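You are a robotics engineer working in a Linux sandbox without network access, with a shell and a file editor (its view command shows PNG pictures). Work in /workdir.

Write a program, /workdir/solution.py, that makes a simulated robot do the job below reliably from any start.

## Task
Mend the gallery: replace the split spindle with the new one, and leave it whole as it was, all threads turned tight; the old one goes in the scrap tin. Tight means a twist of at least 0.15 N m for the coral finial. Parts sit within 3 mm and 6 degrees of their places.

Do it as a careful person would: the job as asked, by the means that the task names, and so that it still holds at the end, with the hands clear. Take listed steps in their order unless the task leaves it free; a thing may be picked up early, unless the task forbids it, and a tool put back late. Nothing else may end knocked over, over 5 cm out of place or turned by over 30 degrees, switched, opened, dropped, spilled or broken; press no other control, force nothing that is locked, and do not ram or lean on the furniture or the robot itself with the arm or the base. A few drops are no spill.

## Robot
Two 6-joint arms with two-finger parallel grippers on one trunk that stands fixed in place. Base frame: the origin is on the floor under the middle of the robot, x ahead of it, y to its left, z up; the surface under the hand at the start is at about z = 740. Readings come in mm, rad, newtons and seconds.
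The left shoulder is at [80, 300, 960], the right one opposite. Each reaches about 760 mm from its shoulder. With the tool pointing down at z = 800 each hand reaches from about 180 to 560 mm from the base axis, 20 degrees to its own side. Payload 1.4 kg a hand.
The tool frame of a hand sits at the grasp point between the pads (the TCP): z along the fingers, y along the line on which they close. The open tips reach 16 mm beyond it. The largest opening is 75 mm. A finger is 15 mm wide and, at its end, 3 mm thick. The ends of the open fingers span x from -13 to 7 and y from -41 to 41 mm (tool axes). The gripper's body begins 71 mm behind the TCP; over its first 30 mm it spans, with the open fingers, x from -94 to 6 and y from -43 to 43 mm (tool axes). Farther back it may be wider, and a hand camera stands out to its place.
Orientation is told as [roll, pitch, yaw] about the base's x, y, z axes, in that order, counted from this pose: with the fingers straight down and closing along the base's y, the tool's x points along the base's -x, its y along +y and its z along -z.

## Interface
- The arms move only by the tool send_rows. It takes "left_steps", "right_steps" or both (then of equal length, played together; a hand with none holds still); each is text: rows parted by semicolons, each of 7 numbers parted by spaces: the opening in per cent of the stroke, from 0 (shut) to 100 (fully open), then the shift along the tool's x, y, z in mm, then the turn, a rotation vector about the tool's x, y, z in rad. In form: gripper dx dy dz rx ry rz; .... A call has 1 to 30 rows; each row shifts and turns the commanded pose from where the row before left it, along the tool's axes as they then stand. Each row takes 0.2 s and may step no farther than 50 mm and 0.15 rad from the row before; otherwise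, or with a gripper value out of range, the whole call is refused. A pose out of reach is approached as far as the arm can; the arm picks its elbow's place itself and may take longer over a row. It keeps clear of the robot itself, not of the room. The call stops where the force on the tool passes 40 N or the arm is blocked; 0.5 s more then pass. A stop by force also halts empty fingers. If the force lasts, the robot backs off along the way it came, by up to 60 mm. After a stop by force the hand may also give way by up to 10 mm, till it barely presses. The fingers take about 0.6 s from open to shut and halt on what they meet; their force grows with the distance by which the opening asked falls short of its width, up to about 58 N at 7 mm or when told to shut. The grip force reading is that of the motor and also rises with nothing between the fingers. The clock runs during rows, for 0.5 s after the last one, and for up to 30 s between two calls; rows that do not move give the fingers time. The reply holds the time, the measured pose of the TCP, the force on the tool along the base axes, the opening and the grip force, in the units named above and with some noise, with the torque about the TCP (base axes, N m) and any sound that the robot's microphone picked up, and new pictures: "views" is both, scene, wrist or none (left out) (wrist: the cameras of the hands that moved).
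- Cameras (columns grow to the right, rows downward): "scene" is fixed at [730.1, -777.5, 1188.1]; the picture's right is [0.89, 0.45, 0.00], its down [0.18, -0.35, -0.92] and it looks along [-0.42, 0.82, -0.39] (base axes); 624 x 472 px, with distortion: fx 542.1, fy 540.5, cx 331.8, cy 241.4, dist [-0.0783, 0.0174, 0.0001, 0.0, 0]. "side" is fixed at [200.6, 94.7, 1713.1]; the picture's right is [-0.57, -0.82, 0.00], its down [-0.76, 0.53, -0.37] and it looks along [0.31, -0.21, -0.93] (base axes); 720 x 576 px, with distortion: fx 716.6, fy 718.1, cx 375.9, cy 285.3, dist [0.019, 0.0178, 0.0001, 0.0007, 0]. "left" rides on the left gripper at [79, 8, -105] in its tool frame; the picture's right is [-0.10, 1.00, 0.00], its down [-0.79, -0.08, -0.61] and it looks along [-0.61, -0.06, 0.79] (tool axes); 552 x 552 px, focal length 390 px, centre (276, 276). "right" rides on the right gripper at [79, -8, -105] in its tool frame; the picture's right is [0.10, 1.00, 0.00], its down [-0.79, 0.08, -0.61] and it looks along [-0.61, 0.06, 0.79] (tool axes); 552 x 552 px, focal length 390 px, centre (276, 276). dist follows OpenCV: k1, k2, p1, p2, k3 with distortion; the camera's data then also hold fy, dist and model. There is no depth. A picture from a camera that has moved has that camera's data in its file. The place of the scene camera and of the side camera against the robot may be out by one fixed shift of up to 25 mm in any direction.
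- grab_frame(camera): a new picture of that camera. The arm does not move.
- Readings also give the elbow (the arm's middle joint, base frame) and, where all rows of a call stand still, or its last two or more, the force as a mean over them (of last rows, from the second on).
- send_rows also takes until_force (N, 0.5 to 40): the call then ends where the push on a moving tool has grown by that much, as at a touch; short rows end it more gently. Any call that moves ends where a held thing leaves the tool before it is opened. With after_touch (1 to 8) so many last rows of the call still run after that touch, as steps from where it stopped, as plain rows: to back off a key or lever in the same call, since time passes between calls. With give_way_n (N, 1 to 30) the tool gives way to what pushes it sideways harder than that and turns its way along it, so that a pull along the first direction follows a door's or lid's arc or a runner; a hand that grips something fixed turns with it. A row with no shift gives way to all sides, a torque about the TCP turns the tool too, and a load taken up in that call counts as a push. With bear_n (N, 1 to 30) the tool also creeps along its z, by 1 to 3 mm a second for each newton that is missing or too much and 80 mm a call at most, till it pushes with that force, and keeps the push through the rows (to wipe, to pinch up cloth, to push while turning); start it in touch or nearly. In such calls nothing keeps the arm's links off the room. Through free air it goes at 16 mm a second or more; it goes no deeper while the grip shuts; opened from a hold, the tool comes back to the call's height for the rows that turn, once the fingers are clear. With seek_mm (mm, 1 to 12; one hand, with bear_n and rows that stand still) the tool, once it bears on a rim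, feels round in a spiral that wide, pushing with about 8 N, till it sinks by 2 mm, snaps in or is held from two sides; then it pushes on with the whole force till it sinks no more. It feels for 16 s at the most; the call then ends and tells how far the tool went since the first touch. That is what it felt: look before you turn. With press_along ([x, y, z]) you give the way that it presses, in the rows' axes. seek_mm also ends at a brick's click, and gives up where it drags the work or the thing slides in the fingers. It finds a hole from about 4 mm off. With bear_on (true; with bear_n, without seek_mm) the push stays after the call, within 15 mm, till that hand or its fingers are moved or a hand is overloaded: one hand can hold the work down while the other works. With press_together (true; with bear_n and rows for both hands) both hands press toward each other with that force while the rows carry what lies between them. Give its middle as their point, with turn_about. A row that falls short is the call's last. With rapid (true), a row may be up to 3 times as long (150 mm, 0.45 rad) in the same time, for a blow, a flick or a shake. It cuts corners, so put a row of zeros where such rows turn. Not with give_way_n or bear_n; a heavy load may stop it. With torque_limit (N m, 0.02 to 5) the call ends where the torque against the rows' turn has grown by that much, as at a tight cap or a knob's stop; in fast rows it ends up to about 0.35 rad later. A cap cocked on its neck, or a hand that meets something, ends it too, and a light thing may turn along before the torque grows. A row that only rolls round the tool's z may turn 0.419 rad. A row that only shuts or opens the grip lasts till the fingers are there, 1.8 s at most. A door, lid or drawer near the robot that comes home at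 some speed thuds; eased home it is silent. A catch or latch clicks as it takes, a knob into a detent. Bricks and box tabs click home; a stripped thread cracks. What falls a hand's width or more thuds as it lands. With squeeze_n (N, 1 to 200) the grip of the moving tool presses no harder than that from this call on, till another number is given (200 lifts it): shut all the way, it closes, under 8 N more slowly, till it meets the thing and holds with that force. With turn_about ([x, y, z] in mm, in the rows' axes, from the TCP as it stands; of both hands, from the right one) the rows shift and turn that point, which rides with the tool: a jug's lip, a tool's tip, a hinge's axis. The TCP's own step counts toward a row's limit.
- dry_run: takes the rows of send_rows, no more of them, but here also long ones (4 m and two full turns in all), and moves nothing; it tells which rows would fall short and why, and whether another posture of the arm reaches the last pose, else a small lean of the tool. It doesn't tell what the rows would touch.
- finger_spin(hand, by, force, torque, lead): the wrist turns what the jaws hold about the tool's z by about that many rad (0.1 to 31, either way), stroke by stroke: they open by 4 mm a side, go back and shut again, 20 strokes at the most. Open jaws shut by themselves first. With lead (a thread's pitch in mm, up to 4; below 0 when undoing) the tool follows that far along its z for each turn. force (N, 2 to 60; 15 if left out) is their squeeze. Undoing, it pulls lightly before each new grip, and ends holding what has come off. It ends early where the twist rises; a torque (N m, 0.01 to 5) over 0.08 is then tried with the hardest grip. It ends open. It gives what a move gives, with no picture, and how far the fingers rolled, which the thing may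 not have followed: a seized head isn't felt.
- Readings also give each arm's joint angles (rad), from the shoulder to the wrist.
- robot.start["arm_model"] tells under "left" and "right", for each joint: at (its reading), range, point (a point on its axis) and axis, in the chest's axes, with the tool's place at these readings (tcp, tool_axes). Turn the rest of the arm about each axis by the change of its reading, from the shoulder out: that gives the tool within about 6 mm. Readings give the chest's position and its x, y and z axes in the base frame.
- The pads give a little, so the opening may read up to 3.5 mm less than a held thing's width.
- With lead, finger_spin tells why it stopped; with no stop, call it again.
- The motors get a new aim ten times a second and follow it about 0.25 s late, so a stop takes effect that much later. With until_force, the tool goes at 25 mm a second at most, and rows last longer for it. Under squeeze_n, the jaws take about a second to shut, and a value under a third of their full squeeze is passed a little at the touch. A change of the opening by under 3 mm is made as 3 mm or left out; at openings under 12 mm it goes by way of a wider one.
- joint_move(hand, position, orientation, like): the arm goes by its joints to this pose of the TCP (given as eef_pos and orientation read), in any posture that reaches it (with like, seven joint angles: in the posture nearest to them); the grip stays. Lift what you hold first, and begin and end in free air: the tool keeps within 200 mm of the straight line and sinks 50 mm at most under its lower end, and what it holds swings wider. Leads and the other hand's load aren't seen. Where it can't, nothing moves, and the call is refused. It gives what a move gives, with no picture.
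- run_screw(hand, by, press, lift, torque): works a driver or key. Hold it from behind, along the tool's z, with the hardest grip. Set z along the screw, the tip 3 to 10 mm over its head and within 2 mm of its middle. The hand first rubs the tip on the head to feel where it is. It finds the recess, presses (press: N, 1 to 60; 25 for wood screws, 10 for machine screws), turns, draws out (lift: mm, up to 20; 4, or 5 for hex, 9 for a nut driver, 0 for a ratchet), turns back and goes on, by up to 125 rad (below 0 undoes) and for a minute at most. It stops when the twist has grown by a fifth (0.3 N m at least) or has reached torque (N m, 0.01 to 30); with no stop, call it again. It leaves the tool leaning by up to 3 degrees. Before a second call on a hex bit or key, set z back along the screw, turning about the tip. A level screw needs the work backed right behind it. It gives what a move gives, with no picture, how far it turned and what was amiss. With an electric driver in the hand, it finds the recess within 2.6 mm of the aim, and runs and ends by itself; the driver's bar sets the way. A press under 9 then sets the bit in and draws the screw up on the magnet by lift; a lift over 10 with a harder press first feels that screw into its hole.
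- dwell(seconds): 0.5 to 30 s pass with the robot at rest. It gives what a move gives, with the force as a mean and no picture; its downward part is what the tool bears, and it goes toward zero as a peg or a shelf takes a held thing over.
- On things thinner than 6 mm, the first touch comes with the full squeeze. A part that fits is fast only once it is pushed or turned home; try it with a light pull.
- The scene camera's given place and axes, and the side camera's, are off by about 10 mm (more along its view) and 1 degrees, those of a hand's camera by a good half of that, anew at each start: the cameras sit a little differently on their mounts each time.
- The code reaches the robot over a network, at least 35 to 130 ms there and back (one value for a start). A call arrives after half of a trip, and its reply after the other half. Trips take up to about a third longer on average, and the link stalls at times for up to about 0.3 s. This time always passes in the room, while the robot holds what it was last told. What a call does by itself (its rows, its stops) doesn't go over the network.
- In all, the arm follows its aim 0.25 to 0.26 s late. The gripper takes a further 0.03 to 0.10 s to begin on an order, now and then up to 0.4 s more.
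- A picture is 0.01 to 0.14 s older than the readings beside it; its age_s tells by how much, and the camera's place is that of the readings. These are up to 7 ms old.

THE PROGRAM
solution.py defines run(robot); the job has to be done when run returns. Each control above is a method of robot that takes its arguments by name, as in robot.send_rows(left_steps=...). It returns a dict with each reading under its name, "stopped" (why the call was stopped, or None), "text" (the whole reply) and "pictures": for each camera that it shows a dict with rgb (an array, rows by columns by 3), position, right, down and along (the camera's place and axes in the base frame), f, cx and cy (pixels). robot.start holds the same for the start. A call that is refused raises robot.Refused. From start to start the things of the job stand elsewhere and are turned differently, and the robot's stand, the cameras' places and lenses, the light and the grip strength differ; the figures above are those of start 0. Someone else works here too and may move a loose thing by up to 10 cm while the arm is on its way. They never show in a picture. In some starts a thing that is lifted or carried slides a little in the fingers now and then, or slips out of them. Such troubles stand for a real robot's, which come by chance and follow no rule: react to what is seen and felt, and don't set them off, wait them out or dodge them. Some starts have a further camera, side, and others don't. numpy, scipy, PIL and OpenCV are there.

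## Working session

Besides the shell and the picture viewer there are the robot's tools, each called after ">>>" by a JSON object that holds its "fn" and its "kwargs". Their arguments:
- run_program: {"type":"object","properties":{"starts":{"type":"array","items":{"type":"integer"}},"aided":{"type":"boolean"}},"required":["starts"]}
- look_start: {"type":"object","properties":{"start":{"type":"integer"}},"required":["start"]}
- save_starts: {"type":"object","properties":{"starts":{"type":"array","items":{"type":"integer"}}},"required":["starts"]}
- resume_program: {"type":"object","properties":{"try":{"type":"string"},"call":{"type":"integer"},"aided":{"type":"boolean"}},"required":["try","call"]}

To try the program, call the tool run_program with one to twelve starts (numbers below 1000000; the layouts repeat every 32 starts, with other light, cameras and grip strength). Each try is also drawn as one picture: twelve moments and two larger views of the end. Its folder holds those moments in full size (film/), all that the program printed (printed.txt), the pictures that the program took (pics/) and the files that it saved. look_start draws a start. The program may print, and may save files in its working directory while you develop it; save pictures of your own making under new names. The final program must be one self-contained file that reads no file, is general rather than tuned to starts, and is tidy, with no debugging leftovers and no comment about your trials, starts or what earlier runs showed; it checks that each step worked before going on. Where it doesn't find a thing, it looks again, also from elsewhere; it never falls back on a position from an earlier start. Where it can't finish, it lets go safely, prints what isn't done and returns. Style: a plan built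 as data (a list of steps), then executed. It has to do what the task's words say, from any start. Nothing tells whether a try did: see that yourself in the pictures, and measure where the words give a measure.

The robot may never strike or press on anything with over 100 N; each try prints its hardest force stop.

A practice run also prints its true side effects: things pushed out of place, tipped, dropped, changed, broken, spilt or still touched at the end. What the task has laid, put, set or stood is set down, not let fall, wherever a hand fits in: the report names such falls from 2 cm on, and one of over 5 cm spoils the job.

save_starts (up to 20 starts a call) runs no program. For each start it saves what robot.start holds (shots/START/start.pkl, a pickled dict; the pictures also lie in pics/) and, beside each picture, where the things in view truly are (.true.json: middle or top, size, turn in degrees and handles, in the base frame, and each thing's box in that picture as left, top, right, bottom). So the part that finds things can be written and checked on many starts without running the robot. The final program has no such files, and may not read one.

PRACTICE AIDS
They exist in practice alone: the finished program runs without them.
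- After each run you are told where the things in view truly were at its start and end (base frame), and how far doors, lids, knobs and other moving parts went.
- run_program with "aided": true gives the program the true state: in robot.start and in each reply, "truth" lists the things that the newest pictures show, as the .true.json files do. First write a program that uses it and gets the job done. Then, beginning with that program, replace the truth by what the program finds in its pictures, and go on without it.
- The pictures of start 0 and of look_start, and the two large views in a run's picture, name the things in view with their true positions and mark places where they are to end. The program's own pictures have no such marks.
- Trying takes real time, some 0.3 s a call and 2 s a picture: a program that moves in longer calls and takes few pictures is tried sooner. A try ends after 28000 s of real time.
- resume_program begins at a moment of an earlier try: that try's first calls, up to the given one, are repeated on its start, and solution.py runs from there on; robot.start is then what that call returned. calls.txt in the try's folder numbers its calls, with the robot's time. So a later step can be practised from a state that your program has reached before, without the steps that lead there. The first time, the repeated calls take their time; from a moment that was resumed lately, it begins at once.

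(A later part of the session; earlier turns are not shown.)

```bash
cd /workdir; cat src/d_arm.py
```

```text
# ---------------------------------------------------------------- the arms

class Part:
    """A loose thing: its home, the berths where it may wait, and where it was last known to be."""

    def __init__(self, name, kind, home):
        self.name, self.kind, self.home, self.pose = name, kind, home, home
        self.shapes = [(kind.solid, SAME), *kind.holes]
        self.held, self.lost, self.berths = False, False, []

    @property
    def seated(self):
        return self.pose is self.home and not self.held and self.kind is not TIN

    @property
    def lying(self):
        return lean(self.pose) > 30

    @property
    def berthed(self):
        return not (self.held or self.lying) and any(norm(self.pose[:3, 3] - berth) < 12 for berth in self.berths)

    def over_home(self, pose):
        return norm((pose - self.home)[:2, 3]) < 8 and lean(pose) < 30


class Scene:
    def __init__(self):
        self.parts, self.arms, self.touches = {}, [], 0

    def add(self, name, kind, home):
        self.parts[name] = Part(name, kind, home)

    def shapes(self, wanted):
        return [shape for part in self.parts.values() if not part.held and wanted(part)
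                for shape in moved(part.pose, TIN_SHELL if part.kind is TIN else part.shapes)]

    def everything(self, but=None):
        return GALLERY + BOARD + FITTINGS + self.shapes(lambda part: part is not but)

    def ground(self, xs, ys):
        """The points of the level surfaces on which things come to rest, at these places."""
        sky = np.array([0, 0, 20000])
        rays = unit(np.c_[xs, ys, np.zeros_like(xs)] - sky)
        level = self.shapes(lambda part: not (part.seated or part.lost or part.kind.round))
        depth, _ = cast(moved(shift(*-sky), GALLERY[:1] + BOARD + SURROUNDS[:1] + level), rays)
        return sky + rays * np.minimum(depth, 20012)[:, None]

    def free_berths(self, part):
        """Those of a part's berths that have the most room round them."""
        berths = shift(*np.transpose(part.berths))
        others = self.shapes(lambda other: other is not part and not other.seated)
        room = clearance(others, berths, part_balls(part, SAME), 22)
        return berths[room > room.max() - 1]


class Chain:
    """An arm's six joints as the robot describes them."""
    MOVING = [0, 1, 3, 4, 5, 6]

    def __init__(self, start, side):
        model, chest = start['arm_model'][side], np.array(start['chest position'])
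        self.rest, self.limits, points, axes = (
            np.array(model[key])[self.MOVING] for key in ('at', 'range', 'point', 'axis'))
        self.points, self.axes = points + chest, unit(axes)
        self.screws = np.zeros((6, 4, 4))
        self.screws[:, :3, :3] = np.cross(np.eye(3), self.axes[:, None])
        self.screws[:, :3, 3] = np.cross(self.points, self.axes)
        self.tool = twist(np.r_[model['tcp'] + chest,
                                Rotation.from_matrix(np.transpose(model['tool_axes'])).as_rotvec()])
        upper_arm, forearm = unit(np.diff(points[1:4], axis=0))
        self.limits[2, 0] = self.rest[2] - np.arccos(upper_arm @ forearm) + 0.2

    def links(self, joints):
        angles = (joints - self.rest)[..., None, None]
        turns = SAME + np.sin(angles) * self.screws + (1 - np.cos(angles)) * (self.screws @ self.screws)
        links = [turns[..., 0, :, :]]
        for index in range(1, 6):
            links.append(links[-1] @ turns[..., index, :, :])
        return np.stack(links, -3)

    def forward(self, joints):
        return self.links(joints)[..., -1, :, :] @ self.tool

    def inverse(self, goals, near=None):
        """The joints for these poses, and by how much they miss them."""
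        joints = np.zeros(goals.shape[:-2] + (6,)) + (self.rest if near is None else near)
        if near is None:
            away = goals[..., :2, 3] - self.points[0, :2]
            joints[..., 0], joints[..., 5] = np.arctan2(away[..., 1], away[..., 0]), 0
        for _ in range(30):
            links = self.links(joints)
            pose = links[..., -1, :, :] @ self.tool
            miss = np.concatenate([(goals - pose)[..., :3, 3], 200 * untwist(goals @ inv(pose))[..., 3:]], -1)
            if abs(miss).max() < 0.02:
                break
            axes = (links[..., :3, :3] @ self.axes[..., None])[..., 0]
            points = (links[..., :3, :3] @ self.points[..., None])[..., 0] + links[..., :3, 3]
            slope = np.concatenate([np.cross(axes, pose[..., None, :3, 3] - points), 200 * axes], -1)
            step = np.linalg.solve(slope @ np.swapaxes(slope, -1, -2) + 25 * np.eye(6),
                                   slope @ miss[..., None])[..., 0]
            step /= np.maximum(1, abs(step).max(-1, keepdims=True) / 0.4)
            joints = np.clip(joints + step, *self.limits.T)
        return joints, norm(miss, axis=-1)


# How far the true arm may differ from its readings: the pose of its base, the zeros of its joints,
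# their play, which changes as the arm moves, and the pose of the fingers on the wrist. Last comes
# the drift of the board in the gallery's frame, since the gallery stands loose on it.
BASE, ZEROS, PLAY, WRIST, DRIFT = (slice(first, first + 6) for first in range(0, 30, 6))
DOUBT = np.r_[25, 25, 6, np.radians([0.7, 0.7, 7]), np.radians([0.5, 0.6, 0.6, 4, 3, 3]),
              np.radians([0.1, 0.1, 0.15, 0.25, 0.25, 0.2]), 1, 1, 1, np.radians([0.6, 0.6, 0.6]),
              0.8, 0.8, 0.01, np.radians([0.002, 0.002, 0.3])]
FRICTION_LAG = np.radians([0.22, 0.4, 0.35, 0.3, 0.3, 0.28])
TAKE_UP = np.radians([0.4, 0, 0, 0, 0.5, 0.5])
WRIST_POINT = (-44, 0, -190)
ROW_GRAIN = np.repeat([0.1, 0.001], 3)    # rows are played no finer than this
EASE = (6, 4)    # speeds are averaged over so many rows, lest the springy joints be set swinging


class Arm:
    def __init__(self, robot, side, scene):
        self.robot, self.side, self.scene = robot, side, scene
        self.chain = Chain(robot.start, side)
        self.assume(SAME)
        self.opening, self.at_work = STROKE, False
        self.part = self.hold = self.span = None
        self.take_readings(robot.start)
        self.start_afresh(self.joints)
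        self.looked_from, self.touches_seen = self.joints, 0
        self.mount = self.find_fingers(robot.start['pictures'][side])

    # ------------------------------------------------------------ readings and true poses

    def read(self, name):
        return np.array(self.reply[f'{self.side}_{name}'])

    def take_readings(self, reply):
        self.reply = reply
        turned = Rotation.from_euler('xyz', self.read('orientation')).as_rotvec()
        self.joints, _ = self.chain.inverse(twist(np.r_[self.read('eef_pos'), turned]) @ DOWN,
                                            self.read('joint angles')[Chain.MOVING])

    def assume(self, base):
        """Forget what has been learnt, and begin with this guess of the robot's pose."""
        self.base, self.errors, self.cov = base, 0 * DOUBT, np.diag(DOUBT ** 2)

    def start_afresh(self, joints):
        """Drop the gathered rows, and go on from the joints that the arm is now told."""
        self.aim, self.told = joints, self.chain.forward(joints)
        self.lead, self.rows = np.zeros(6), []

    def stand(self, errors):
        """The robot's frame in that of the gallery."""
        return twist(errors[..., DRIFT]) @ twist(errors[..., BASE]) @ self.base

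    def pose_at(self, joints, errors=None):
        errors = self.errors if errors is None else errors
        read = self.chain.forward(joints + errors[..., ZEROS] + errors[..., PLAY])
        return self.stand(errors) @ read @ twist(errors[..., WRIST])

    @property
    def pose(self):
        return self.pose_at(self.joints)

    @property
    def eye(self):
        """The gallery's frame in that of the camera."""
        return self.mount @ inv(self.pose)

    @property
    def load(self):
        """The pose of the held part."""
        return self.pose @ self.hold

    @property
    def shoulder(self):
        return carry(self.base, self.chain.points[0])

    @property
    def foot(self):
        """The height of the held part's foot; of a long part, at the higher of its holes."""
        return carry(self.load, [(x, 0, 0) for x in ([0] if self.part.kind.round else POSTS)])[:, 2].max()

    def still_holds(self):
        return abs(self.read('opening') - self.span) < 2.5 and self.read('gripper_force') > 4

    def take_up(self, part, pose, grip):
        """Note that the fingers have shut on a part in a pose, and have centred it between them."""
        self.hold = twist(untwist(inv(self.pose) @ pose @ grip) * (1, 0, 1, 0, 1, 0)) @ inv(grip)
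        self.part, self.span, part.held = part, self.read('opening'), True

    def put_down(self, pose):
        self.part.pose, self.part.held, self.part = pose, False, None

    def joints_for(self, poses, near=None):
        """The joints for these true poses, and how far they stay from their limits (below 0: no way)."""
        true, miss = self.chain.inverse(inv(self.stand(self.errors)) @ poses @ inv(twist(self.errors[WRIST])), near)
        joints = true - self.errors[ZEROS] - self.errors[PLAY]
        low, high = self.chain.limits.T
        margin = np.minimum(np.minimum(true, joints) - low, high - np.maximum(true, joints))
        margin[..., 2] = 0.6 * (margin[..., 2] - 0.2)    # a nearly straight arm is unsteady
        return joints, np.where(miss < 0.5, margin.min(-1), -1)

    # ------------------------------------------------------------ looking

    def find_fingers(self, picture):
        """The tool frame as the hand's camera truly sees it."""
        view = View(picture)
        mount = self.read_mount = inv(view.place) @ self.chain.forward(self.joints)
        for breadth in (1.0, 0.3):
            fit = view.fit(moved(mount, finger_shapes(self.read('opening'), 2)), SAME,
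                           spread((4, 4, 10), 0.6 * breadth), [(PALM, mount @ shift(z=2))], 1.2, breadth)
            mount = fit.pose @ mount
        return mount

    def picture(self):
        """A picture of the hand's camera, taken with the arm at rest."""
        for _ in range(3):
            view = View(self.robot.grab_frame(camera=self.side)['pictures'][self.side])
            before, now = self.chain.forward(self.joints), view.place @ self.read_mount
            if norm((now - before)[:3, 3]) < 2:
                break
            log('  moving', norm((now - before)[:3, 3]))
            self.take_readings(self.robot.dwell(seconds=0.5))
        return view

    def hand(self):
        return moved(self.pose, finger_shapes(self.read('opening')) + [(PALM, SAME)])

    def trunk(self):
        return moved(self.stand(self.errors), TRUNK)

    def in_the_way(self):
        """The robot's trunk, the hands and what they hold, in the camera's frame."""
        shapes = self.trunk()
        for arm in self.scene.arms:
            if arm is self or arm.part:
                shapes += arm.hand() + (moved(arm.load, arm.part.shapes) if arm.part else [])
        return moved(self.eye, shapes)

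    def learn(self, marks, others, relevant, breadth):
        """Fit landmarks to the newest picture, and correct those errors that are relevant to them."""
        back = inv(self.pose_at(self.joints, relevant * self.errors))
        nudged = self.pose_at(self.joints, relevant * (self.errors + 1e-4 * np.eye(len(DOUBT))))
        slope = -untwist(back @ nudged).T / 1e-4
        expected = slope @ self.cov @ slope.T + spread(0.25, 0.08)
        others = moved(self.eye, others) + self.in_the_way()
        fit = self.view.fit(moved(back, marks), self.mount, 4 * expected, others, breadth=0.7 * breadth)
        if not fit.sure:
            return fit
        weight = fit.weight / 3 + 1e-4 * inv(expected)
        measured = np.linalg.solve(3 * weight, (fit.weight + inv(4 * expected)) @ fit.offset)
        gain = self.cov @ slope.T @ inv(expected + inv(weight))
        self.errors = self.errors + gain @ measured
        self.cov = self.cov - gain @ slope @ self.cov
        return fit

    def take_bearings(self, view, breadth):
        """Fit the gallery and the board to a first picture, coarse to fine; tell whether both agree with it."""
        self.view, self.looked_from, doubt = view, self.joints, self.cov
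        gallery = GALLERY + self.scene.shapes(lambda part: True)
        fit = self.learn(gallery, BOARD + FITTINGS, 1, breadth)
        for narrower in (0.6, 0.3):
            self.cov = doubt
            fit = self.learn(gallery + BOARD, FITTINGS, 1, narrower * breadth)
        return fit.sure and fit.share > 0.7

    def look(self):
        """Take a picture and learn from it where the hand truly is."""
        self.view = self.picture()
        keep, on_board = np.ones((2, len(DOUBT)))
        keep[PLAY], on_board[DRIFT] = 0.9 * np.exp(-abs(self.joints - self.looked_from).sum()), 0
        growth = 1 - keep ** 2
        growth[DRIFT] = min(0.03 + 0.4 * (self.scene.touches - self.touches_seen), 4)
        self.errors, self.looked_from, self.touches_seen = self.errors * keep, self.joints, self.scene.touches
        self.cov = self.cov * np.outer(keep, keep)

        gallery = GALLERY + self.scene.shapes(lambda part: part.seated and not part.lost)
        rest = FITTINGS + self.scene.shapes(lambda part: not part.seated or part.lost)
        for _ in range(2):
            self.cov = self.cov + np.diag(growth * DOUBT ** 2)
            fits = self.learn(gallery, BOARD + rest, 1, 1.0), self.learn(BOARD, gallery + rest, on_board, 1.0)
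            if next((fit.sure for fit in fits if fit.sure or fit.count > 100), True):
                break
            growth[PLAY] = growth[DRIFT] = 16

    def sight(self, part, pose, cov, about=None):
        """Look for a part near a pose in the newest picture: the fit, with its pose in the gallery."""
        about = inv(pose) @ shift(*carry(pose, part.kind.middle)) if about is None else about
        own = [solid for solid, _ in part.shapes] if part.held else []
        others = moved(self.eye, self.scene.everything(but=part))
        others += [shape for shape in self.in_the_way() if shape[0] not in own]
        fit = self.view.fit(moved(inv(about), part.shapes), self.eye @ pose @ about, cov, others, 1.5)
        fit.pose, fit.cov = inv(self.eye) @ fit.pose @ inv(about), inv(inv(cov) + fit.weight / 20)
        return fit

    def sightings(self, part):
        """Fits of a part wherever the newest picture suggests that it rests."""
        known, view = moved(self.eye, self.scene.everything(but=part)), self.view
        view.discount(known, self.in_the_way())
        places = np.vstack([self.scene.ground(*np.mgrid[-520:521:5, -290:131:5].reshape(2, -1)),
                            [(x, y, max(part.home[2, 3], 114)) for x in range(-160, 161, 5) for y in range(-15, 16, 5)]])
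        seen = carry(self.eye, places + (0, 0, 10))
        shown = view.shows(seen) & (norm(seen, axis=1) < 520)
        shown[shown] = cast(known + self.in_the_way(), unit(seen[shown]))[0] > norm(seen[shown], axis=1) - 30
        places, guesses = places[shown], []
        for stance in part.kind.stances if len(places) else []:
            scores = view.scan(part.shapes, self.eye @ shift(*places.T) @ stance)
            for _ in range(4):
                guesses.append((scores.max(), shift(*places[scores.argmax()]) @ stance))
                scores[norm(places - places[scores.argmax()], axis=1) < 15] = -1
        guesses.sort(key=lambda guess: -guess[0])
        cov = spread(4, 8) if part.kind.round else spread((8, 4, 4), (10, 1.5, 1.5))
        return [self.sight(part, pose, cov) for _, pose in guesses[:24]]

    def look_at_load(self, witness=None):
        """Measure in the newest picture, of this hand or another, how the held part sits in the fingers."""
        about = inv(self.hold) @ shift(*PAD) @ turn(y=-36)
        cov = spread((2.5, 0.2, 2.5), (0.15, 2, 0.15)) if witness else spread((3, 0.5, 3), (0.5, 6, 0.5))
        fit = (witness or self).sight(self.part, self.load, cov, about)
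        if fit.share > SEEN:
            change = fit.offset * (1 if witness else self.part.kind.plain_to_see)
            self.hold = self.hold @ about @ twist(change) @ inv(about)
        return fit.share > SEEN

    # ------------------------------------------------------------ moving: rows gather until go()

    def pause(self, rows=1):
        self.rows += [(self.aim + self.lead, self.opening)] * rows
        return self

    def grip(self, opening):
        self.opening = opening
        self.scene.touches += 1
        return self.pause()

    def follow(self, path, pace=36.0, swing=0.12, ease=()):
        """Along a path of joints, at most so many mm and rad a row, leading the friction."""
        path = np.vstack([self.aim, path])
        steps = inv(self.chain.forward(path[:-1])) @ self.chain.forward(path[1:])
        marks = np.array([(0, 0, 0), WRIST_POINT])
        times = np.r_[0, np.cumsum(np.maximum(norm(carry(steps, marks) - marks, axis=2).max(1) / pace,
                                              norm(untwist(steps)[:, 3:], axis=1) / swing) + 1e-6)]
        speeds = np.ones(int(np.ceil(times[-1] * 0.98)))
        for rows in ease:
            speeds = np.convolve(speeds, np.ones(rows))
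        ticks = np.cumsum(speeds) / speeds.sum() * times[-1]
        for joints in np.transpose([np.interp(ticks, times, joint) for joint in path.T]):
            self.lead = np.clip(self.lead + 2 * (joints - self.aim), -FRICTION_LAG, FRICTION_LAG)
            self.aim = joints
            self.pause()
        return self

    def glide(self, *poses, **speed):
        """Through the poses in straight lines."""
        path = [self.aim]
        for here, there in zip((self.pose_at(self.aim), *poses), poses):
            line = here @ twist(np.linspace(0, 1, 7)[1:, None] * untwist(inv(here) @ there))
            path += list(self.joints_for(line, path[-1])[0])
        return self.follow(path, **speed)

    def descend(self, pose, height=9):
        """Come down on a pose so that every joint ends on a known side of its friction."""
        self.follow([self.joints_for(shift(z=height) @ pose, self.aim)[0] + TAKE_UP], pace=15, ease=[4])
        return self.glide(shift(z=height - 5) @ pose, pose, pace=5, ease=[5])

    def stir(self, pose, size):
        """Circle round a pose in rounds that widen to a size and narrow again."""
        for angle in np.linspace(0, 6 * np.pi, 25) if size else []:
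            radius = size * min(1, 1.6 * np.sin(angle / 6))
            self.glide(shift(radius * np.cos(angle), radius * np.sin(angle)) @ pose)
        return self.pause()

    def rise(self, height, pace=10):
        return self.glide(shift(z=height) @ self.pose, pace=pace, ease=[4])

    def go(self, **options):
        """Send the gathered rows."""
        rows, self.rows = self.rows, []
        for first in range(0, len(rows), 30):
            lines = []
            for joints, opening in rows[first:first + 30]:
                goal = self.chain.forward(joints)
                step = ROW_GRAIN * np.round(untwist(inv(self.told) @ goal) / ROW_GRAIN)
                self.told = self.told @ twist(step)
                lines.append(' '.join(f'{number:.3f}' for number in (opening * 100 / STROKE, *step)))
            self.take_readings(self.robot.send_rows(**{f'{self.side}_steps': ';'.join(lines)}, **options))
            if self.reply['stopped'] or 'out of reach' in self.reply['text']:
                self.start_afresh(self.joints)
                if self.reply['stopped'] or norm((self.told - goal)[:3, 3]) > 8:
                    raise Trouble(self.reply['stopped'] or f'the {self.side} arm fell short')

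    def bulk(self):
        """A solid round the whole arm and its hand."""
        joints = [carry(link, point) for link, point in zip(self.chain.links(self.joints), self.chain.points)]
        points = np.vstack([carry(self.stand(self.errors), joints), carry(self.pose, HAND_BALLS[:, :3])])
        return Hull((points[:, None] + 80 * np.r_[np.eye(3), -np.eye(3)]).reshape(-1, 3), 'none')

    def obstacles(self, but=None):
        shapes = self.scene.everything(but) + SURROUNDS + self.trunk()
        for arm in self.scene.arms:
            if arm is not self and arm.part:
                shapes += [(arm.bulk(), SAME)] + moved(arm.load, arm.part.shapes)
        return shapes

    def routes(self, goal):
        """Many paths of joints to a goal: short ones first, and those that keep a load low and in front."""
        line = np.linspace(self.aim, goal, 9)
        detours = shift(0, *np.reshape(np.meshgrid((0, -45, -90, 60), (0, 20, 45, 80, 130, 200)), (2, -1, 1)))
        raised = np.random.default_rng(0).normal((0, -1, 0, 0.6, 0, 0), (0.2, 0.5, 0.5, 0.5, 0.1, 0.3), (24, 1, 6))
        lines = np.vstack([self.joints_for(detours @ self.pose_at(line), line)[0],
                           line + np.linspace(0.05, 0.7, 24)[:, None, None] * raised])
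        lines = lines.clip(*(self.chain.limits + [0.1, -0.1]).T)
        ways = np.array([[self.aim, *line[[first, last]], goal] for line in lines
                         for first, last in ((4, 4), (1, 7), (0, 8), (0, 0), (8, 8), (2, 2), (6, 6))])
        lengths = norm(np.diff(ways, axis=1), axis=2)
        if self.part:
            _, y, z = carry(self.pose_at((ways[:, 1:] + ways[:, :-1]) / 2), PAD).T
            lengths *= (1 + z / 40 + np.maximum(y + 40, 0) / 15).T
        for way in ways[lengths.sum(1).argsort()]:
            yield np.vstack([np.linspace(a, b, int(abs(b - a).max() / 0.03) + 2) for a, b in zip(way, way[1:])])

    def route(self, goal):
        """The first path to these joints that keeps clear, or else the least tight; None if all are blocked."""
        balls = np.vstack([HAND_BALLS, finger_balls(self.read('opening'))]
                          + ([part_balls(self.part, self.hold)] if self.part else []))
        obstacles, ends = self.obstacles(), self.pose_at(np.array([self.aim, goal]))
        room, least, best = clearance(obstacles, ends, balls), 12, None
        for path in self.routes(goal):
            poses = self.pose_at(path)
            from_ends = norm(poses[:, None, :3, 3] - ends[:, :3, 3], axis=2)
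            lack = (np.minimum(18, (room - 1 + from_ends / 6).min(1)) - clearance(obstacles, poses, balls)).max()
            if lack <= 0:
                return path
            if lack < least:
                least, best = lack, path
        return best

    def travel(self, pose=None, joints=None):
        """Go to a pose through free air."""
        path = self.route(self.joints_for(pose)[0] if joints is None else joints)
        if path is None:
            raise Trouble(f'the {self.side} arm found no free way')
        self.follow(path, pace=24 if self.part else 36, ease=EASE).go()


def part_balls(part, hold):
    """Balls that fill a held part, in the tool frame."""
    solid = part.kind.solid
    radius = np.median(solid.high - solid.low) / 2
    half = np.maximum((solid.high - solid.low) / 2 - radius, 0)
    line = (solid.low + solid.high) / 2 + np.linspace(-half, half, int(2 * half.max() / radius) + 2)
    return np.c_[carry(hold, line), np.full(len(line), radius)]
```

```bash
cd /workdir; sed -n 1,360p src/e_job.py
```

```text
# ---------------------------------------------------------------- choosing poses

HEADINGS = np.arange(-15, 196, 15)
PITCH, THREAD = 1.0, 5.5        # of the finials' threads: the mm a turn, and how far they are engaged
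SWING, WRIST_PACE = 0.36, 24    # of a stroke, in rad and mm a row
TIGHT = 0.27                    # N m as read; the joints' friction takes up to 0.1 of that


def hand_pose(point, heading, tilt):
    """The tool with its pads at a point and its fingers leaning forward along a heading."""
    return shift(*point) @ turn(z=heading) @ turn(y=-np.asarray(tilt)) @ DOWN @ inv(shift(*PAD))


def grasp(kind, tilt, along=0):
    """The tool's pose on a part, in the part's frame, heading along its x."""
    if kind.grip_height:
        return hand_pose((along, 0, kind.grip_height), 0, tilt)
    pose = hand_pose((0, 0, 0), 0, tilt)
    corner = carry(pose, (FINGER_EDGE, 0, FINGER[0][0]))
    return shift(*((-np.interp(tilt, (0, 15, 30, 45), (5.3, 4.4, 2, 0)), 0, 0.3) - corner)) @ pose


def grasps_for(kind, lying):
    """The grasps to choose from, and how awkward each of them is."""
    side = height = 0
    if lying:
        heights = np.r_[kind.grip_height, kind.other_grips] - kind.grip_height
        tilt, height = np.reshape(np.meshgrid(np.r_[-130:-29:5, 30:131:5], heights), (2, -1))
        along = np.sign(tilt) * (kind.width / 2 - 13.5)
    elif kind.round:
        tilt, along = np.arange(0, 51, 5), np.zeros(11)
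    else:
        tilt, along, side = np.reshape(np.meshgrid(range(0, 31, 5), range(-60, 61, 20), (0, 180)), (3, -1))
    return (shift(z=height) @ turn(z=side) @ np.array([grasp(kind, *each) for each in zip(tilt, along)]),
            0.8 * abs(tilt - (10 if kind.round else 0)) + 0.2 * abs(along) + 2 * abs(height))


def on_its_support(part, x, y):
    """The covariance of a resting part that may have slid by so much."""
    return spread((x, y, 0.02), (2, 2, 4) if part.lying else (0.02, 0.02, 1.5))


def hover(part, pose):
    """The pose over this one in which a part is clear of its stud, its socket or its neighbours."""
    return shift(z=max(part.kind.entry + 14 - pose[2, 3], 25) if part.over_home(pose) else 25) @ pose


def merit(arm, poses, rise=0.0, part=None, opening=STROKE, caution=1.0):
    """How well an arm can take these poses and rise from them; -inf where it cannot."""
    room, worth = clearance(arm.obstacles(), poses, HAND_BALLS), np.full(poses.shape[:-2], -np.inf)
    free = room > 14 * caution - 7
    fingers = finger_balls(opening + 6 * caution)
    free[free] = clearance(arm.obstacles(but=part), shift(z=2) @ poses[free], fingers) > 0
    if free.any():
        joints, margin = arm.joints_for(np.array([poses[free], shift(z=rise) @ poses[free]]))
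        ease = 60 * np.minimum(margin.min(0), 0.4) + np.minimum(room[free], 15) - 3 * abs(joints[0, :, 5])
        worth[free] = np.where(margin.min(0) > 0.09 * caution, ease, -np.inf)
    return worth


def best_of(options, complaint=''):
    """The choice of the highest worth among (worth, choice) pairs."""
    worth, choice = max(options, key=lambda option: option[0], default=(-np.inf, None))
    if worth == -np.inf:
        raise Trouble(complaint)
    return choice


def best_heading(arm, part, places, grasps, caution=1.0):
    """For each grasp: its best merit on the part in one of these places, and the part's pose for it."""
    places = np.reshape(places, (-1, 1, 4, 4))
    poses = (places @ turn(z=np.arange(0, 360, 15) if part.kind.round else [0])).reshape(-1, 4, 4)
    worth = merit(arm, poses @ np.array(grasps)[:, None], (hover(part, poses[0]) - poses[0])[2, 3],
                  part, part.kind.width + 14 * caution, caution)
    worth -= 0.07 * norm((poses - part.home)[:, :3, 3], axis=1) + 0.3 * poses[:, 2, 3]    # near, and low down
    return worth.max(1), poses[worth.argmax(1)]


def best_laying(arm, floor, grasps, caution=1.0):
    """For each grasp of a spindle: the best merit of a pose that holds it leaning on a floor, and that pose."""
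    poses = hand_pose(np.add(floor, (0, 0, 15)), *np.reshape(np.meshgrid(HEADINGS, range(-20, 51, 5)), (2, -1)))
    leaning = lean(poses @ inv(grasps)[:, None])
    worth = merit(arm, poses, 60, None, 30, caution) + np.minimum(leaning, 50) + leaning / 10
    worth[(leaning < 29 * caution) | (leaning > 91)] = -np.inf
    return worth.max(1), poses[worth.argmax(1)]


class Turning:
    """A hand that turns a finial on its stud, stroke by stroke, between two headings."""

    def __init__(self, arms, finial, elsewhere):
        """Choose the arm and the grasp that are quickest and also serve for the finial's other place."""
        tilts, options = np.arange(0, 51, 5), []
        grasps = np.array([grasp(FINIAL, tilt) for tilt in tilts])
        for arm in arms:
            headings = bearing(finial.home[:3, 3] - arm.shoulder) + np.arange(-102, 103, 6)
            worth = merit(arm, finial.home @ turn(z=headings) @ grasps[:, None], 16, finial, 40)
            for grip, row, there in zip(grasps, worth, best_heading(arm, finial, elsewhere, grasps)[0]):
                degrees_a_row = np.degrees(min(SWING, WRIST_PACE / norm(carry(grip, WRIST_POINT)[:2])))
                for first, after in np.flatnonzero(np.diff(np.r_[0, row > 12, 0])).reshape(-1, 2):
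                    low, high = headings[first], headings[after - 1]
                    rows_a_turn = 360 * (2 / degrees_a_row + 26 / (high - low + 1))
                    options.append((row[first:after].mean() + there - rows_a_turn / 2, (arm, grip, low, high)))
        self.finial = finial
        self.arm, self.grip, self.low, self.high = best_of(options, f'no hand can turn the {finial.name}')
        self.middle, self.turns_a_stroke = (self.low + self.high) / 2, (self.high - self.low) / 360
        log('  turning', self.arm.side, lean(self.grip @ DOWN), self.low, self.high)

    @property
    def height(self):
        """How far the finial stands over its seat."""
        return (self.finial.pose - self.finial.home)[2, 3]

    def swing(self, heading, rise=0.0, ease=(5, 2)):
        """Turn the hand about the stud to a heading."""
        hand = self.arm.pose_at(self.arm.aim) @ inv(self.grip)
        now = (bearing(hand[:, 0]) - self.middle + 180) % 360 + self.middle - 180
        poses = shift(z=np.linspace(0, rise, 16)) @ self.finial.pose @ turn(z=np.linspace(now, heading, 16))
        self.finial.pose = shift(z=rise) @ self.finial.pose
        return self.arm.glide(*poses @ self.grip, pace=WRIST_PACE, swing=SWING, ease=ease)

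    def reach(self, heading):
        """Swing the open fingers to a heading, and see how high the finial stands."""
        arm, finial = self.arm, self.finial
        arm.grip(FINIAL.width + 14)
        self.swing(heading).go(rapid=True)
        for _ in range(3):
            arm.look()
            fit = arm.sight(finial, finial.pose, spread((0.4, 0.4, 2), 2 if self.height > 4 else 0.3))
            if fit.share < SEEN:
                finial.lost = True
                raise Trouble(f'the {finial.name} is not on its stud')
            finial.pose = shift(z=max(0, (fit.pose - finial.home)[2, 3])) @ finial.home
            aim = finial.pose @ turn(z=heading) @ self.grip
            log('  height', (fit.pose - finial.home)[:3, 3], 'lean', lean(fit.pose), 'miss', (arm.pose - aim)[:3, 3], 'drift', arm.errors[DRIFT][[0, 1, 5]] * [1, 1, 57])
            if (abs(arm.pose - aim)[:3, 3] < (2.5, 2.5, 3)).all():
                break
            arm.descend(aim).go()

    def comes_up(self):
        """Pull lightly on the finial, and tell whether it rises."""
        arm, here = self.arm, self.arm.pose
        arm.glide(shift(z=7) @ here, pace=4).pause().go()
        log('  rise', (arm.pose - here)[2, 3])
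        if (arm.pose - here)[2, 3] > 3.2:
            return True
        arm.glide(here).pause()
        return False

    def tighten(self):
        """Turn on in small steps with a firm grip, till the twist is read twice in a row."""
        for _ in range(6):
            self.reach(self.high)
            self.arm.grip(0).go(squeeze_n=45)
            twists = [0]
            for heading in np.arange(self.high - 5, self.low, -5):
                self.swing(heading, ease=[2]).go()
                twists.append(self.arm.read('ft_torque')[2])
                if min(twists[-2:]) > TIGHT:
                    return
        raise Trouble(f'the {self.finial.name} does not get tight')


# ---------------------------------------------------------------- the job

# Where the right hand waits and looks round from, in the robot's frame: point, heading, tilt.
LOOKOUTS = [((270, -370, 1050), 42, 32), ((310, -250, 1060), 15, 28), ((260, -130, 1060), 65, 30),
            ((300, -380, 1060), -15, 28)]
DABS = [(0, 0, 0)] * 2 + [(radius * np.cos(angle), radius * np.sin(angle), 0.2 * radius * np.sin(2 * angle))
                          for radius, angle in zip(np.linspace(1.2, 3.2, 10), 2.4 * np.arange(10))]
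OPEN_PLACES = [(0, -60, BASE_TOP), (-85, -60, BASE_TOP), (85, -60, BASE_TOP), (-225, -130, 0)]


class Job:
    def __init__(self, robot):
        self.scene = Scene()
        self.parts, self.arms = self.scene.parts, self.scene.arms
        self.arms += [Arm(robot, side, self.scene) for side in ('right', 'left')]
        for side, x in zip(('left', 'right'), POSTS):
            self.scene.add(f'{side} finial', FINIAL, shift(x, 0, 130))
            self.scene.add(f'{side} collar', COLLAR, shift(x, 0, 123))
        self.scene.add('cap', CAP, shift(z=114))
        self.scene.add('rail', RAIL, shift(z=POST_TOP))
        for x in SOCKETS:
            self.scene.add(f'spindle at {x}', SPINDLE, shift(x, 0, BASE_TOP - 10))

    @staticmethod
    def lookout(arm, index=0):
        (x, y, z), heading, tilt = LOOKOUTS[index]
        sign = 1 if arm.side == 'right' else -1
        return arm.chain.inverse(hand_pose((x, sign * y, z), sign * heading, tilt))[0]

    def use(self, arm):
        """An arm comes to the work; the other makes way, unless it holds something."""
        for other in self.arms:
            if other is not arm and other.at_work and not other.part:
                other.travel(joints=self.lookout(other))
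            other.at_work = other is arm or other.part is not None
        return arm

    @property
    def busy_arm(self):
        return next((arm for arm in self.arms if arm.part), None)

    def nearest_arm(self, point):
        return self.busy_arm or min(self.arms, key=lambda arm: norm((point - arm.shoulder)[:2]) - 60 * arm.at_work)

    # ------------------------------------------------------------ finding things

    @staticmethod
    def guess_gallery(eye, view):
        """The gallery's pose in the robot's frame that best explains the colours in a view."""
        probes = [('teal', 1.0, [(x, y, 38) for x in range(-150, 151, 60) for y in (-88, -55, -20)]),
                  ('teal', -1.0, [(x, -125, 20) for x in range(-150, 151, 100)]
                   + [(x, y, 30) for x in (-195, 195) for y in (-80, -20)]),
                  ('oak', 0.6, [(x, 0, 120) for x in range(-120, 121, 40)]),
                  ('coral', 0.4, [(x, 0, 150) for x in POSTS])]
        xs, ys = np.mgrid[250:680:10, -480:481:10].reshape(2, -1)
        options = []
        for heading in range(-180, 1, 6):
            poses, score = shift(xs, ys, BOARD_HEIGHT) @ turn(z=heading), 0
            for paint, weight, points in probes:
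                seen = carry(eye @ poses, points)
                score += weight * (sample(view.map(paint, 4), view.pixels(seen)) * view.shows(seen)).mean(1)
            options.append((score.max(), poses[score.argmax()]))
        return best_of(options)

    def find_gallery(self):
        for arm in self.arms:
            arm.glide(shift(z=90) @ arm.pose).follow(np.linspace(arm.aim, self.lookout(arm), 20), ease=EASE).go()
        for arm in self.arms[::-1]:
            if not any(self.survey(self.use(arm), index) for index in range(len(LOOKOUTS))):
                raise Trouble('the gallery is not to be seen')

    def survey(self, arm, index):
        """Look for the gallery from a lookout and then from nearer; tell whether it is found."""
        arm.follow(np.linspace(arm.aim, self.lookout(arm, index), 20), ease=EASE).go()
        view = arm.picture()
        arm.assume(inv(self.guess_gallery(arm.mount @ inv(arm.chain.forward(arm.joints)), view)))
        if not arm.take_bearings(view, 0.4):
            return False
        point = carry(arm.base, (350, -150 if arm.side == 'right' else 150, 1010))
        arm.travel(hand_pose(point, bearing((0, 40, 0) - point), 15))
        return arm.take_bearings(arm.picture(), 1.5)

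    def views_of(self, points, arm=None, but=None, count=3):
        """Look at these points from one side after the other, and yield the arm each time."""
        points = np.array(points, float)
        middle = points.mean(0)
        arm = self.use(arm or self.nearest_arm(middle))
        heading, tilt, away = np.reshape(np.meshgrid(HEADINGS, (0, 12, 24, 36), (190, 250, 320, 400)), (3, -1))
        aims = carry(inv(arm.mount), np.outer(away, GAZE))
        poses = hand_pose(middle, heading, tilt) @ shift(*(PAD - aims).T)
        worth = merit(arm, poses) - away / 10
        worth[clearance(arm.obstacles(), poses, np.vstack([HAND_BALLS, finger_balls(STROKE)])) < 25] = -np.inf
        arm.opening = arm.opening if arm.part else STROKE
        hand = moved(arm.mount, finger_shapes(arm.opening) + [(PALM, SAME)])
        others = self.scene.everything(but) + arm.trunk()
        others += self.busy_arm.hand() if self.busy_arm not in (None, arm) else []
        for index in np.flatnonzero(worth > -np.inf):
            eye = arm.mount @ inv(poses[index])
            seen = carry(eye, points)
            depth, _ = cast(moved(eye, others) + hand, unit(seen))
            worth[index] += 150 * np.mean(arm.view.shows(seen * [1.1, 1.1, 1]) & (depth > norm(seen, axis=1) - 18))
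        sides = unit((poses @ inv(arm.mount))[:, :3, 3] - middle)
        for _ in range(count):
            index = best_of(zip(worth, range(len(worth))), 'there is no place to look from')
            worth -= 80 * np.maximum(1 - norm(sides - sides[index], axis=1) / 0.6, 0)
            if arm.route(arm.joints_for(poses[index])[0]) is not None:
                arm.travel(poses[index])
            arm.look()
            yield arm

    def find_split_spindle(self):
        """The split spindle is the one that is much browner than the rest."""
        bellies = np.array([[(x, 0, z) for z in range(55, 80, 4)] for x in SOCKETS])
        for arm in self.views_of(bellies.mean(1)):
            hue = np.median(sample(arm.view.hue, arm.view.pixels(carry(arm.eye, bellies))), 1)
            *_, second, first = np.argsort(hue[:, 0])
            log('hue', hue[:, 0])
            if hue[first, 0] - hue[second, 0] > 0.1:
                old = self.parts.pop(f'spindle at {SOCKETS[first]}')
                self.scene.add('split spindle', SPLIT_SPINDLE, old.home)
                return
        raise Trouble('no spindle looks split')

    def find_new_spindle(self):
        new = Part('new spindle', SPINDLE, self.parts['split spindle'].home)
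        for arm in self.views_of([(x, y, z) for x, y in RACK_HOLES for z in (20, 80)]):
            fit = max((arm.sight(new, shift(x, y, 4), spread((3, 3, 0.7), 1)) for x, y in RACK_HOLES),
                      key=lambda fit: fit.share)
            if fit.share > 0.6:
                new.pose, self.parts[new.name] = fit.pose, new
                return
        raise Trouble('the new spindle is not to be seen')

    def find_tin(self):
        self.scene.add('tin', TIN, shift(-300, 20))
        self.locate(self.parts['tin'])

    def confirm(self, arm, part, doubt=4.0):
        """Check in a new picture that a part rests where it is thought to, and note its pose."""
        arm.look()
        fit = arm.sight(part, part.pose, on_its_support(part, doubt if part.kind.round else 1.0, doubt))
        log('  confirm', part.name, untwist(fit.pose) * [1, 1, 1, 57, 57, 57])
        if fit.share < SEEN:
            part.lost = True
            raise Trouble(f'the {part.name} is not where it should be')
        if not part.seated:
            part.pose = fit.pose

    def spot(self, arm, part):
        """Look for a part in the newest picture, where it was and anywhere else; tell whether it is found."""
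        fit = arm.sight(part, part.pose, on_its_support(part, 5, 5))
        if part.lost or fit.share < 0.7:
            part.lost = True
            fit = self.examine(arm, part, [fit] + arm.sightings(part))
        if fit and fit.sure:
            log('  spot', part.name, untwist(fit.pose) * [1, 1, 1, 57, 57, 57], fit.share)
            part.pose, part.lost = fit.pose, False
        return not part.lost

    def examine(self, arm, part, fits):
        """Follow up sightings from two more sides, and tell the one that bears out best, if any."""
        fits = sorted((fit for fit in fits if fit.sure), key=lambda fit: -fit.share)[:8]
        if not fits:
            return None
        shares = np.array([fit.share for fit in fits]) / 3
        for arm in self.views_of(carry(fits[0].pose, part.kind.solid.corners[::5]), arm, part, 2):
            fits = [arm.sight(part, fit.pose, fit.cov + spread(0.8, 0.3)) for fit in fits]
            shares += np.array([fit.share for fit in fits]) / 3
        return fits[shares.argmax()] if shares.max() > 0.6 else None

    def locate(self, part):
        """Find a part anew: where it was, then round that place, then all over the board."""
        middle = carry(part.pose, part.kind.middle)[:2]
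        squares = sorted(((x, y) for x in range(-330, 331, 165) for y in (-170, -10)),
                         key=lambda square: norm(square - middle))
        xs, ys = np.mgrid[-90:91:90, -90:91:90].reshape(2, -1)
        areas = [] if part.lost else [carry(part.pose, [part.kind.solid.low, part.kind.solid.high])]
        areas += [self.scene.ground(x + xs, np.minimum(y + ys, 100)) for x, y in [middle] + squares]
        if not any(self.spot(arm, part) for area in areas for arm in self.views_of(area, but=part, count=2)):
            raise Trouble(f'the {part.name} is not to be seen')

    def part(self, name):
        """The part of this name, found again if it has been lost."""
        if self.parts[name].lost:
            self.locate(self.parts[name])
        return self.parts[name]

    # ------------------------------------------------------------ taking and putting

    def ways(self, part, start, goal, caution=1.0):
        """The ways to take a part at the start and put it at the goal, as (worth, (arm, pose, grasp))."""
        grasps, awkward = grasps_for(part.kind, lean(start) > 30)
        options = []
        for arm in self.arms:
            taking, poses = best_heading(arm, part, start, grasps, caution)
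            some = np.flatnonzero(taking > -np.inf)
            worth = (taking - awkward)[some] + best_heading(arm, part, goal, grasps[some])[0] + 4 * arm.at_work
```

```bash
cd /workdir; sed -n 361,710p src/e_job.py
```

```text
            options += [(each, (arm, poses[i], grasps[i])) for each, i in zip(worth, some) if each > -np.inf]
        return options

    def fetch(self, part, goal):
        """Take a part with the arm and the grasp that serve best for a move to the goal."""
        if part.held:
            return self.busy_arm
        for caution in (1.0, 0.55):
            if ways := self.ways(part, part.pose, goal, caution):
                return self.take(part, *best_of(ways), caution)
        self.move_into_the_open(part, goal)
        return self.take(part, *best_of(self.ways(part, part.pose, goal, 0.55), f'no hand can move the {part.name}'))

    def move_into_the_open(self, part, goal):
        """Put a part that rests awkwardly where a hand can take it to its goal."""
        stances = [stance for stance in part.kind.stances[::3] if (lean(stance) > 30) == part.lying]
        stages = (shift(*np.transpose(OPEN_PLACES))[:, None] @ stances).reshape(-1, 4, 4)
        others = self.scene.shapes(lambda other: other is not part)
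        for stage in stages[clearance(others, stages, part_balls(part, SAME)) > 8]:
            if self.ways(part, stage, goal) and (ways := self.ways(part, part.pose, stage, 0.55)):
                return self.set_down(self.take(part, *best_of(ways), 0.55), stage)

    def take(self, part, arm, pose, grip, caution=1.0):
        """Grip a part and lift it clear."""
        self.use(arm).opening = part.kind.width + 14 * caution
        grip, allowance = inv(part.pose) @ pose @ grip, np.zeros(3)
        arm.travel(shift(z=part.kind.headroom) @ part.pose @ grip)
        self.confirm(arm, part)
        for _ in range(4):
            arm.descend(shift(*allowance) @ part.pose @ grip).go()
            self.confirm(arm, part, 1.0)
            miss = (arm.pose - part.pose @ grip)[:3, 3]
            if (abs(miss) < (1.3, 1.3, 1.6 if part.kind.grip_height else 0.9)).all():
                break
            allowance -= (0.4, 0.4, 0.7) * miss.clip(-4, 4)
        least = 9 if part.lying else part.kind.width - 3.4
        arm.grip(least - 3).go(squeeze_n=200)
        if not (least < arm.read('opening') < part.kind.width + 1 and arm.read('gripper_force') > 4):
            part.lost = True
            raise Trouble(f'the fingers have missed the {part.name}')
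        arm.take_up(part, part.pose, grip)
        self.lift(arm, part.pose)
        self.check_load(arm)
        return arm

    def lift(self, arm, pose):
        """Draw the held part straight up from a pose till it is clear, and work it loose if it catches."""
        aim = hover(arm.part, pose) @ inv(arm.hold)
        for size in (0, 4):
            arm.glide(aim, pace=6, ease=[4]).stir(aim, size).go()
            if (aim - arm.pose)[2, 3] < 9:
                return
        raise Trouble(f'the {arm.part.name} is stuck')

    def check_load(self, arm, witness=None):
        """See in a new picture where the held part is, and tell the height of its foot."""
        arm.look()
        if witness:
            witness.look()
            arm.look_at_load(witness)
            log('  witness', untwist(arm.load) * [1, 1, 1, 57, 57, 57])
        if not arm.still_holds() or not arm.look_at_load():
            raise Trouble(f'the {arm.part.name} does not sit in the fingers')
        log('  load', arm.part.name, untwist(arm.load) * [1, 1, 1, 57, 57, 57], 'lean', lean(arm.load).round(1))
        return arm.foot

    def bring(self, arm, pose):
        """Carry the held part over a pose, and tell that pose turned the way in which it is put."""
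        worth, poses = best_heading(self.use(arm), arm.part, pose, [inv(arm.hold)], 0.5)
        pose = best_of(zip(worth, poses), f'the hand cannot put the {arm.part.name} there')
        arm.travel(hover(arm.part, pose) @ inv(arm.hold))
        return pose

    def let_go(self, arm, pose):
        """Open the fingers round a part that rests in this pose, rise, and see that it stays."""
        part = arm.part
        arm.glide(arm.pose).pause().grip(part.kind.width + 12)
        arm.put_down(pose)
        arm.rise(part.kind.headroom).go()
        self.confirm(arm, part, 2.0)

    def set_down(self, arm, place=None):
        """Put the held part down in a place, or else in a berth."""
        pose = self.bring(arm, self.scene.free_berths(arm.part) if place is None else place)
        self.check_load(arm)
        arm.descend(shift(z=-3) @ pose @ inv(arm.hold), 12).go()
        self.let_go(arm, shift(*(arm.load - pose)[:2, 3]) @ pose)

    def lay_down(self, arm, floor, tin=None):
        """Lay the held spindle down: it is leant over, stood on the floor and lowered about its foot."""
        part, length = arm.part, arm.part.kind.grip_height
        end = best_of(zip(*best_laying(arm, floor, inv(arm.hold)[None], 0.5)),
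                      f'the hand cannot lay the {part.name} there')
        axis, last = (end @ arm.hold)[:3, 2], np.arccos(12 / length)
        arc = [shift(*unit(axis[:2]) * length * (np.sin(angle) - np.sin(last)),
                     length * (np.cos(angle) - np.cos(last))) @ end
               for angle in np.linspace(min(np.arccos(axis[2]), last), last, 8)]
        arm.travel(shift(z=38) @ arc[0])
        self.check_load(arm)
        if tin:
            self.confirm(arm, tin)
        arm.glide(arc[0], pace=8, ease=[5]).go()
        arm.grip(0).glide(*arc, pace=3).go(squeeze_n=9)
        lying = shift(z=part.kind.width / 2) @ turn(z=bearing(axis)) @ turn(y=90) @ shift(z=-length)
        arm.put_down(shift(*floor) @ lying)
        arm.grip(part.kind.width + 14).rise(60, 15).go(squeeze_n=200)
        arm.look()
        self.spot(arm, part)

    def enter(self, arm, pose, depths, witness=None):
        """Start the held part on its stud or in its socket: dab round the place till it sinks past the rim."""
        rim, allowance = arm.part.kind.entry, np.zeros(2)
        pose = shift(z=rim - pose[2, 3]) @ pose
        for *dab, skew in DABS:
            self.check_load(arm, witness)
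            place = shift(*dab + allowance) @ pose @ turn(z=skew)
            arm.descend(shift(z=-7) @ place @ inv(arm.hold), 15)
            for depth in depths:
                arm.glide(shift(z=-depth - 4.5) @ place @ inv(arm.hold), pace=2).go()
                log('  dab', np.round(dab, 1), depth, arm.load[:3, 3], arm.foot)
                if arm.load[2, 3] > rim - depth or self.check_load(arm, witness) > rim - depth:
                    break
            else:
                return
            allowance -= 0.3 * ((arm.load - pose)[:2, 3] - dab).clip(-2, 2)
            arm.glide(shift(z=8) @ pose @ inv(arm.hold), pace=6, ease=[4]).go()
        raise Trouble(f'the {arm.part.name} will not go in')

    def press_home(self, arm, pose, witness=None):
        """Press the held part down to a pose, and work it to and fro if it catches."""
        for size in (0, 3, 5, 7):
            aim = shift(z=-4) @ pose @ inv(arm.hold)
            arm.glide(aim, pace=3).stir(aim, size).go()
            lack = self.check_load(arm, witness) - pose[2, 3]
            log('  press', size, 'lack', lack)
            if lack < 2:
                return
            if lean(arm.load) > 3 and not arm.part.kind.round:
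                break
        raise Trouble(f'the {arm.part.name} will not go down')

    # ------------------------------------------------------------ the steps for plain parts

    def take_off(self, name, berths):
        part = self.part(name)
        part.berths = berths
        if not part.berthed:
            self.set_down(self.fetch(part, self.scene.free_berths(part)))

    def put_on(self, name):
        """Put a part in its home. The ends of a long one are watched by the other hand's camera."""
        part, witness = self.part(name), None
        if part.seated:
            return
        if not part.kind.round and not part.held:
            self.locate(part)
        arm = self.fetch(part, part.home)
        pose = self.bring(arm, part.home)
        if not part.kind.round:
            other, sign = (self.arms[1], -1) if arm is self.arms[0] else (self.arms[0], 1)
            witness = next(self.views_of([(sign * x, -15, z) for x in (-140, 90, 165) for z in (100, 165)], other))
        self.enter(arm, pose, (2.5, 7), witness)
        self.press_home(arm, pose, witness)
        self.let_go(arm, part.home)

    def scrap(self, name):
        tin, part = self.part('tin'), self.part(name)
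        if not part.held and not self.in_tin(part):
            grasps, options = grasps_for(part.kind, part.lying)[0], []
            for arm in self.arms:
                taking, poses = best_heading(arm, part, part.pose, grasps)
                worth = taking + best_laying(arm, carry(tin.pose, (0, 0, TIN_FLOOR)), grasps)[0]
                options += [(worth[i], (arm, poses[i], grasps[i])) for i in range(len(grasps))]
            self.take(part, *best_of(options, f'no hand can bring the {name} to the tin'))
        if part.held:
            self.lay_down(self.busy_arm, carry(tin.pose, (0, 0, TIN_FLOOR)), tin)
        if not self.in_tin(self.part(name)):
            raise Trouble(f'the {name} is not in the tin')

    def in_tin(self, part):
        return TIN.solid.gap(carry(inv(self.parts['tin'].pose) @ part.pose, part.kind.middle)) < 0

    # ------------------------------------------------------------ the steps for the finials

    def come_to(self, turning):
        """Bring the open fingers round a finial that stands on its stud."""
        arm, finial = self.use(turning.arm), turning.finial
        finial.pose, arm.opening = shift(z=turning.height) @ finial.home, FINIAL.width + 14
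        aim = finial.pose @ turn(z=turning.middle) @ turning.grip
        arm.travel(shift(z=FINIAL.headroom) @ aim)
        self.confirm(arm, finial, 1.0)
        finial.pose = shift(z=turning.height) @ finial.home
        arm.descend(aim)

    def unscrew(self, name, berths):
        finial = self.part(name)
        if finial.held or not finial.over_home(finial.pose):
            return self.take_off(name, berths)
        finial.berths = berths
        turning = Turning(self.arms, finial, self.scene.free_berths(finial))
        arm = turning.arm
        self.come_to(turning)
        for turned in np.arange(0, 10, turning.turns_a_stroke):
            turning.reach(turning.low)
            arm.grip(FINIAL.width - 6)
            turning.swing(turning.high, PITCH * turning.turns_a_stroke).go(rapid=True, squeeze_n=200)
            if max(turning.height, PITCH * turned) > THREAD - 0.3 and turning.comes_up():
                break
        else:
            raise Trouble(f'the {name} does not come off')
        finial.pose = shift(z=THREAD) @ finial.home
        arm.take_up(finial, arm.pose @ inv(turning.grip), turning.grip)
        arm.rise(14, 6).go()
        self.check_load(arm)
        self.set_down(arm)

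    def screw_on(self, name):
        """Start a finial on its stud, run it down with a light grip, and tighten it."""
        finial = self.part(name)
        if finial.held or not finial.over_home(finial.pose):
            arm = self.fetch(finial, finial.home)
            self.enter(arm, self.bring(arm, finial.home), (2.7,))
            self.let_go(arm, shift(z=THREAD) @ finial.home)
        turning = Turning(self.arms, finial, finial.home)
        arm, turns_to_spare = turning.arm, 1.1
        self.come_to(turning)
        for _ in np.arange(0, turning.height / PITCH + 4, turning.turns_a_stroke):
            turning.reach(turning.high)
            turns_to_spare -= turning.turns_a_stroke * (turning.height < 0.6)
            arm.grip(0)
            turning.swing(turning.low, -min(turning.height, PITCH * turning.turns_a_stroke)).go(rapid=True, squeeze_n=12)
            if turns_to_spare < 0:
                break
        turning.tighten()
        arm.grip(FINIAL.width + 14).go(squeeze_n=200)
        turning.reach(turning.middle)
        arm.rise(FINIAL.headroom).go()
        if turning.height > 2:
            raise Trouble(f'the {name} is tight but stands proud')

    def clear_away(self):
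        self.use(None)

    # ------------------------------------------------------------ after a step has failed

    def recover(self):
        """Take stock of what the hands hold, and bring them up into free air."""
        for arm in self.arms:
            arm.start_afresh(arm.chain.inverse(arm.told, arm.joints)[0])
            arm.take_readings(arm.robot.dwell(seconds=0.5))
            part = arm.part
            if part and not arm.still_holds():
                x, y = arm.load[:2, 3]
                carried_off = norm((x, y) - part.pose[:2, 3]) > 30
                part.lost = True
                arm.put_down(shift(*self.scene.ground([x], [y])[0]) if carried_off else part.pose)
            if arm.part:
                pose = arm.load
                if part.over_home(pose):
                    pose = shift(*pose[:3, 3]) @ turn(z=bearing(pose[:, 0]))
                arm.glide(pose @ inv(arm.hold), pace=6, swing=0.02).go(squeeze_n=200)
                self.lift(arm, pose)
            elif arm.at_work:
                self.withdraw(arm)

    def withdraw(self, arm):
        arm.grip(max(arm.read('opening'), 40)).go(squeeze_n=200)
        if clearance(arm.obstacles(), arm.pose[None], finger_balls(arm.opening)) < 15:
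            arm.rise(40).go()

    def put_away(self):
        """Put down what a hand still holds."""
        self.recover()
        arm = self.busy_arm
        if arm and arm.part.berths:
            self.set_down(arm)
        elif arm:
            self.lay_down(arm, OPEN_PLACES[0])

    def release(self):
        """Leave a part that is stuck where it is."""
        if arm := self.busy_arm:
            arm.put_down(arm.load)
            self.withdraw(arm.glide(arm.pose))


ASIDE = [(side * x, y, z) for side in (-1, 1)
         for x, y, z in ((135, -75, BASE_TOP), (85, -75, BASE_TOP), (200, -72, 0), (200, -140, 0), (265, -140, 0))]
ON_BATTENS = [(0, -150, 8)]
ON_CAP = [(0, -150, 17)]

PLAN = [
    ('find_gallery',),
    ('find_split_spindle',),
    ('find_new_spindle',),
    ('unscrew', 'right finial', ASIDE),
    ('take_off', 'right collar', ASIDE),
    ('unscrew', 'left finial', ASIDE),
    ('take_off', 'left collar', ASIDE),
    ('take_off', 'cap', ON_BATTENS),
    ('take_off', 'rail', ON_CAP),
    ('find_tin',),
    ('scrap', 'split spindle'),
    ('put_on', 'new spindle'),
    ('put_on', 'rail'),
    ('put_on', 'cap'),
    ('put_on', 'left collar'),
    ('screw_on', 'left finial'),
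    ('put_on', 'right collar'),
    ('screw_on', 'right finial'),
    ('clear_away',),
]
WAY_OUT = [('put_away',), ('release',), ('clear_away',)]
REMEDIES = [None, 'recover', 'recover', 'put_away', 'recover']    # what goes before each attempt at a step


def attempt(robot, job, action, *details):
    """Do a step, again if it goes wrong, and tell whether it has worked."""
    for remedy in REMEDIES:
        try:
            if remedy:
                getattr(job, remedy)()
            getattr(job, action)(*details)
            return True
        except (Trouble, robot.Refused) as trouble:
            log('TROUBLE', trouble, [x.name for x in __import__('traceback').extract_tb(trouble.__traceback__)])
            print(f'{words(action, *details)}: {trouble}')
    return False


def words(action, name='', *_):
    return f"{action.replace('_', ' ')} {name}".strip()


def run(robot):
    job = Job(robot)
    for number, step in enumerate(PLAN):
        if not attempt(robot, job, *step):
            print('Not done:', '; '.join(words(*step) for step in PLAN[number:]))
            for step in WAY_OUT:
                attempt(robot, job, *step)
            return
    print('The gallery is mended.')
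```

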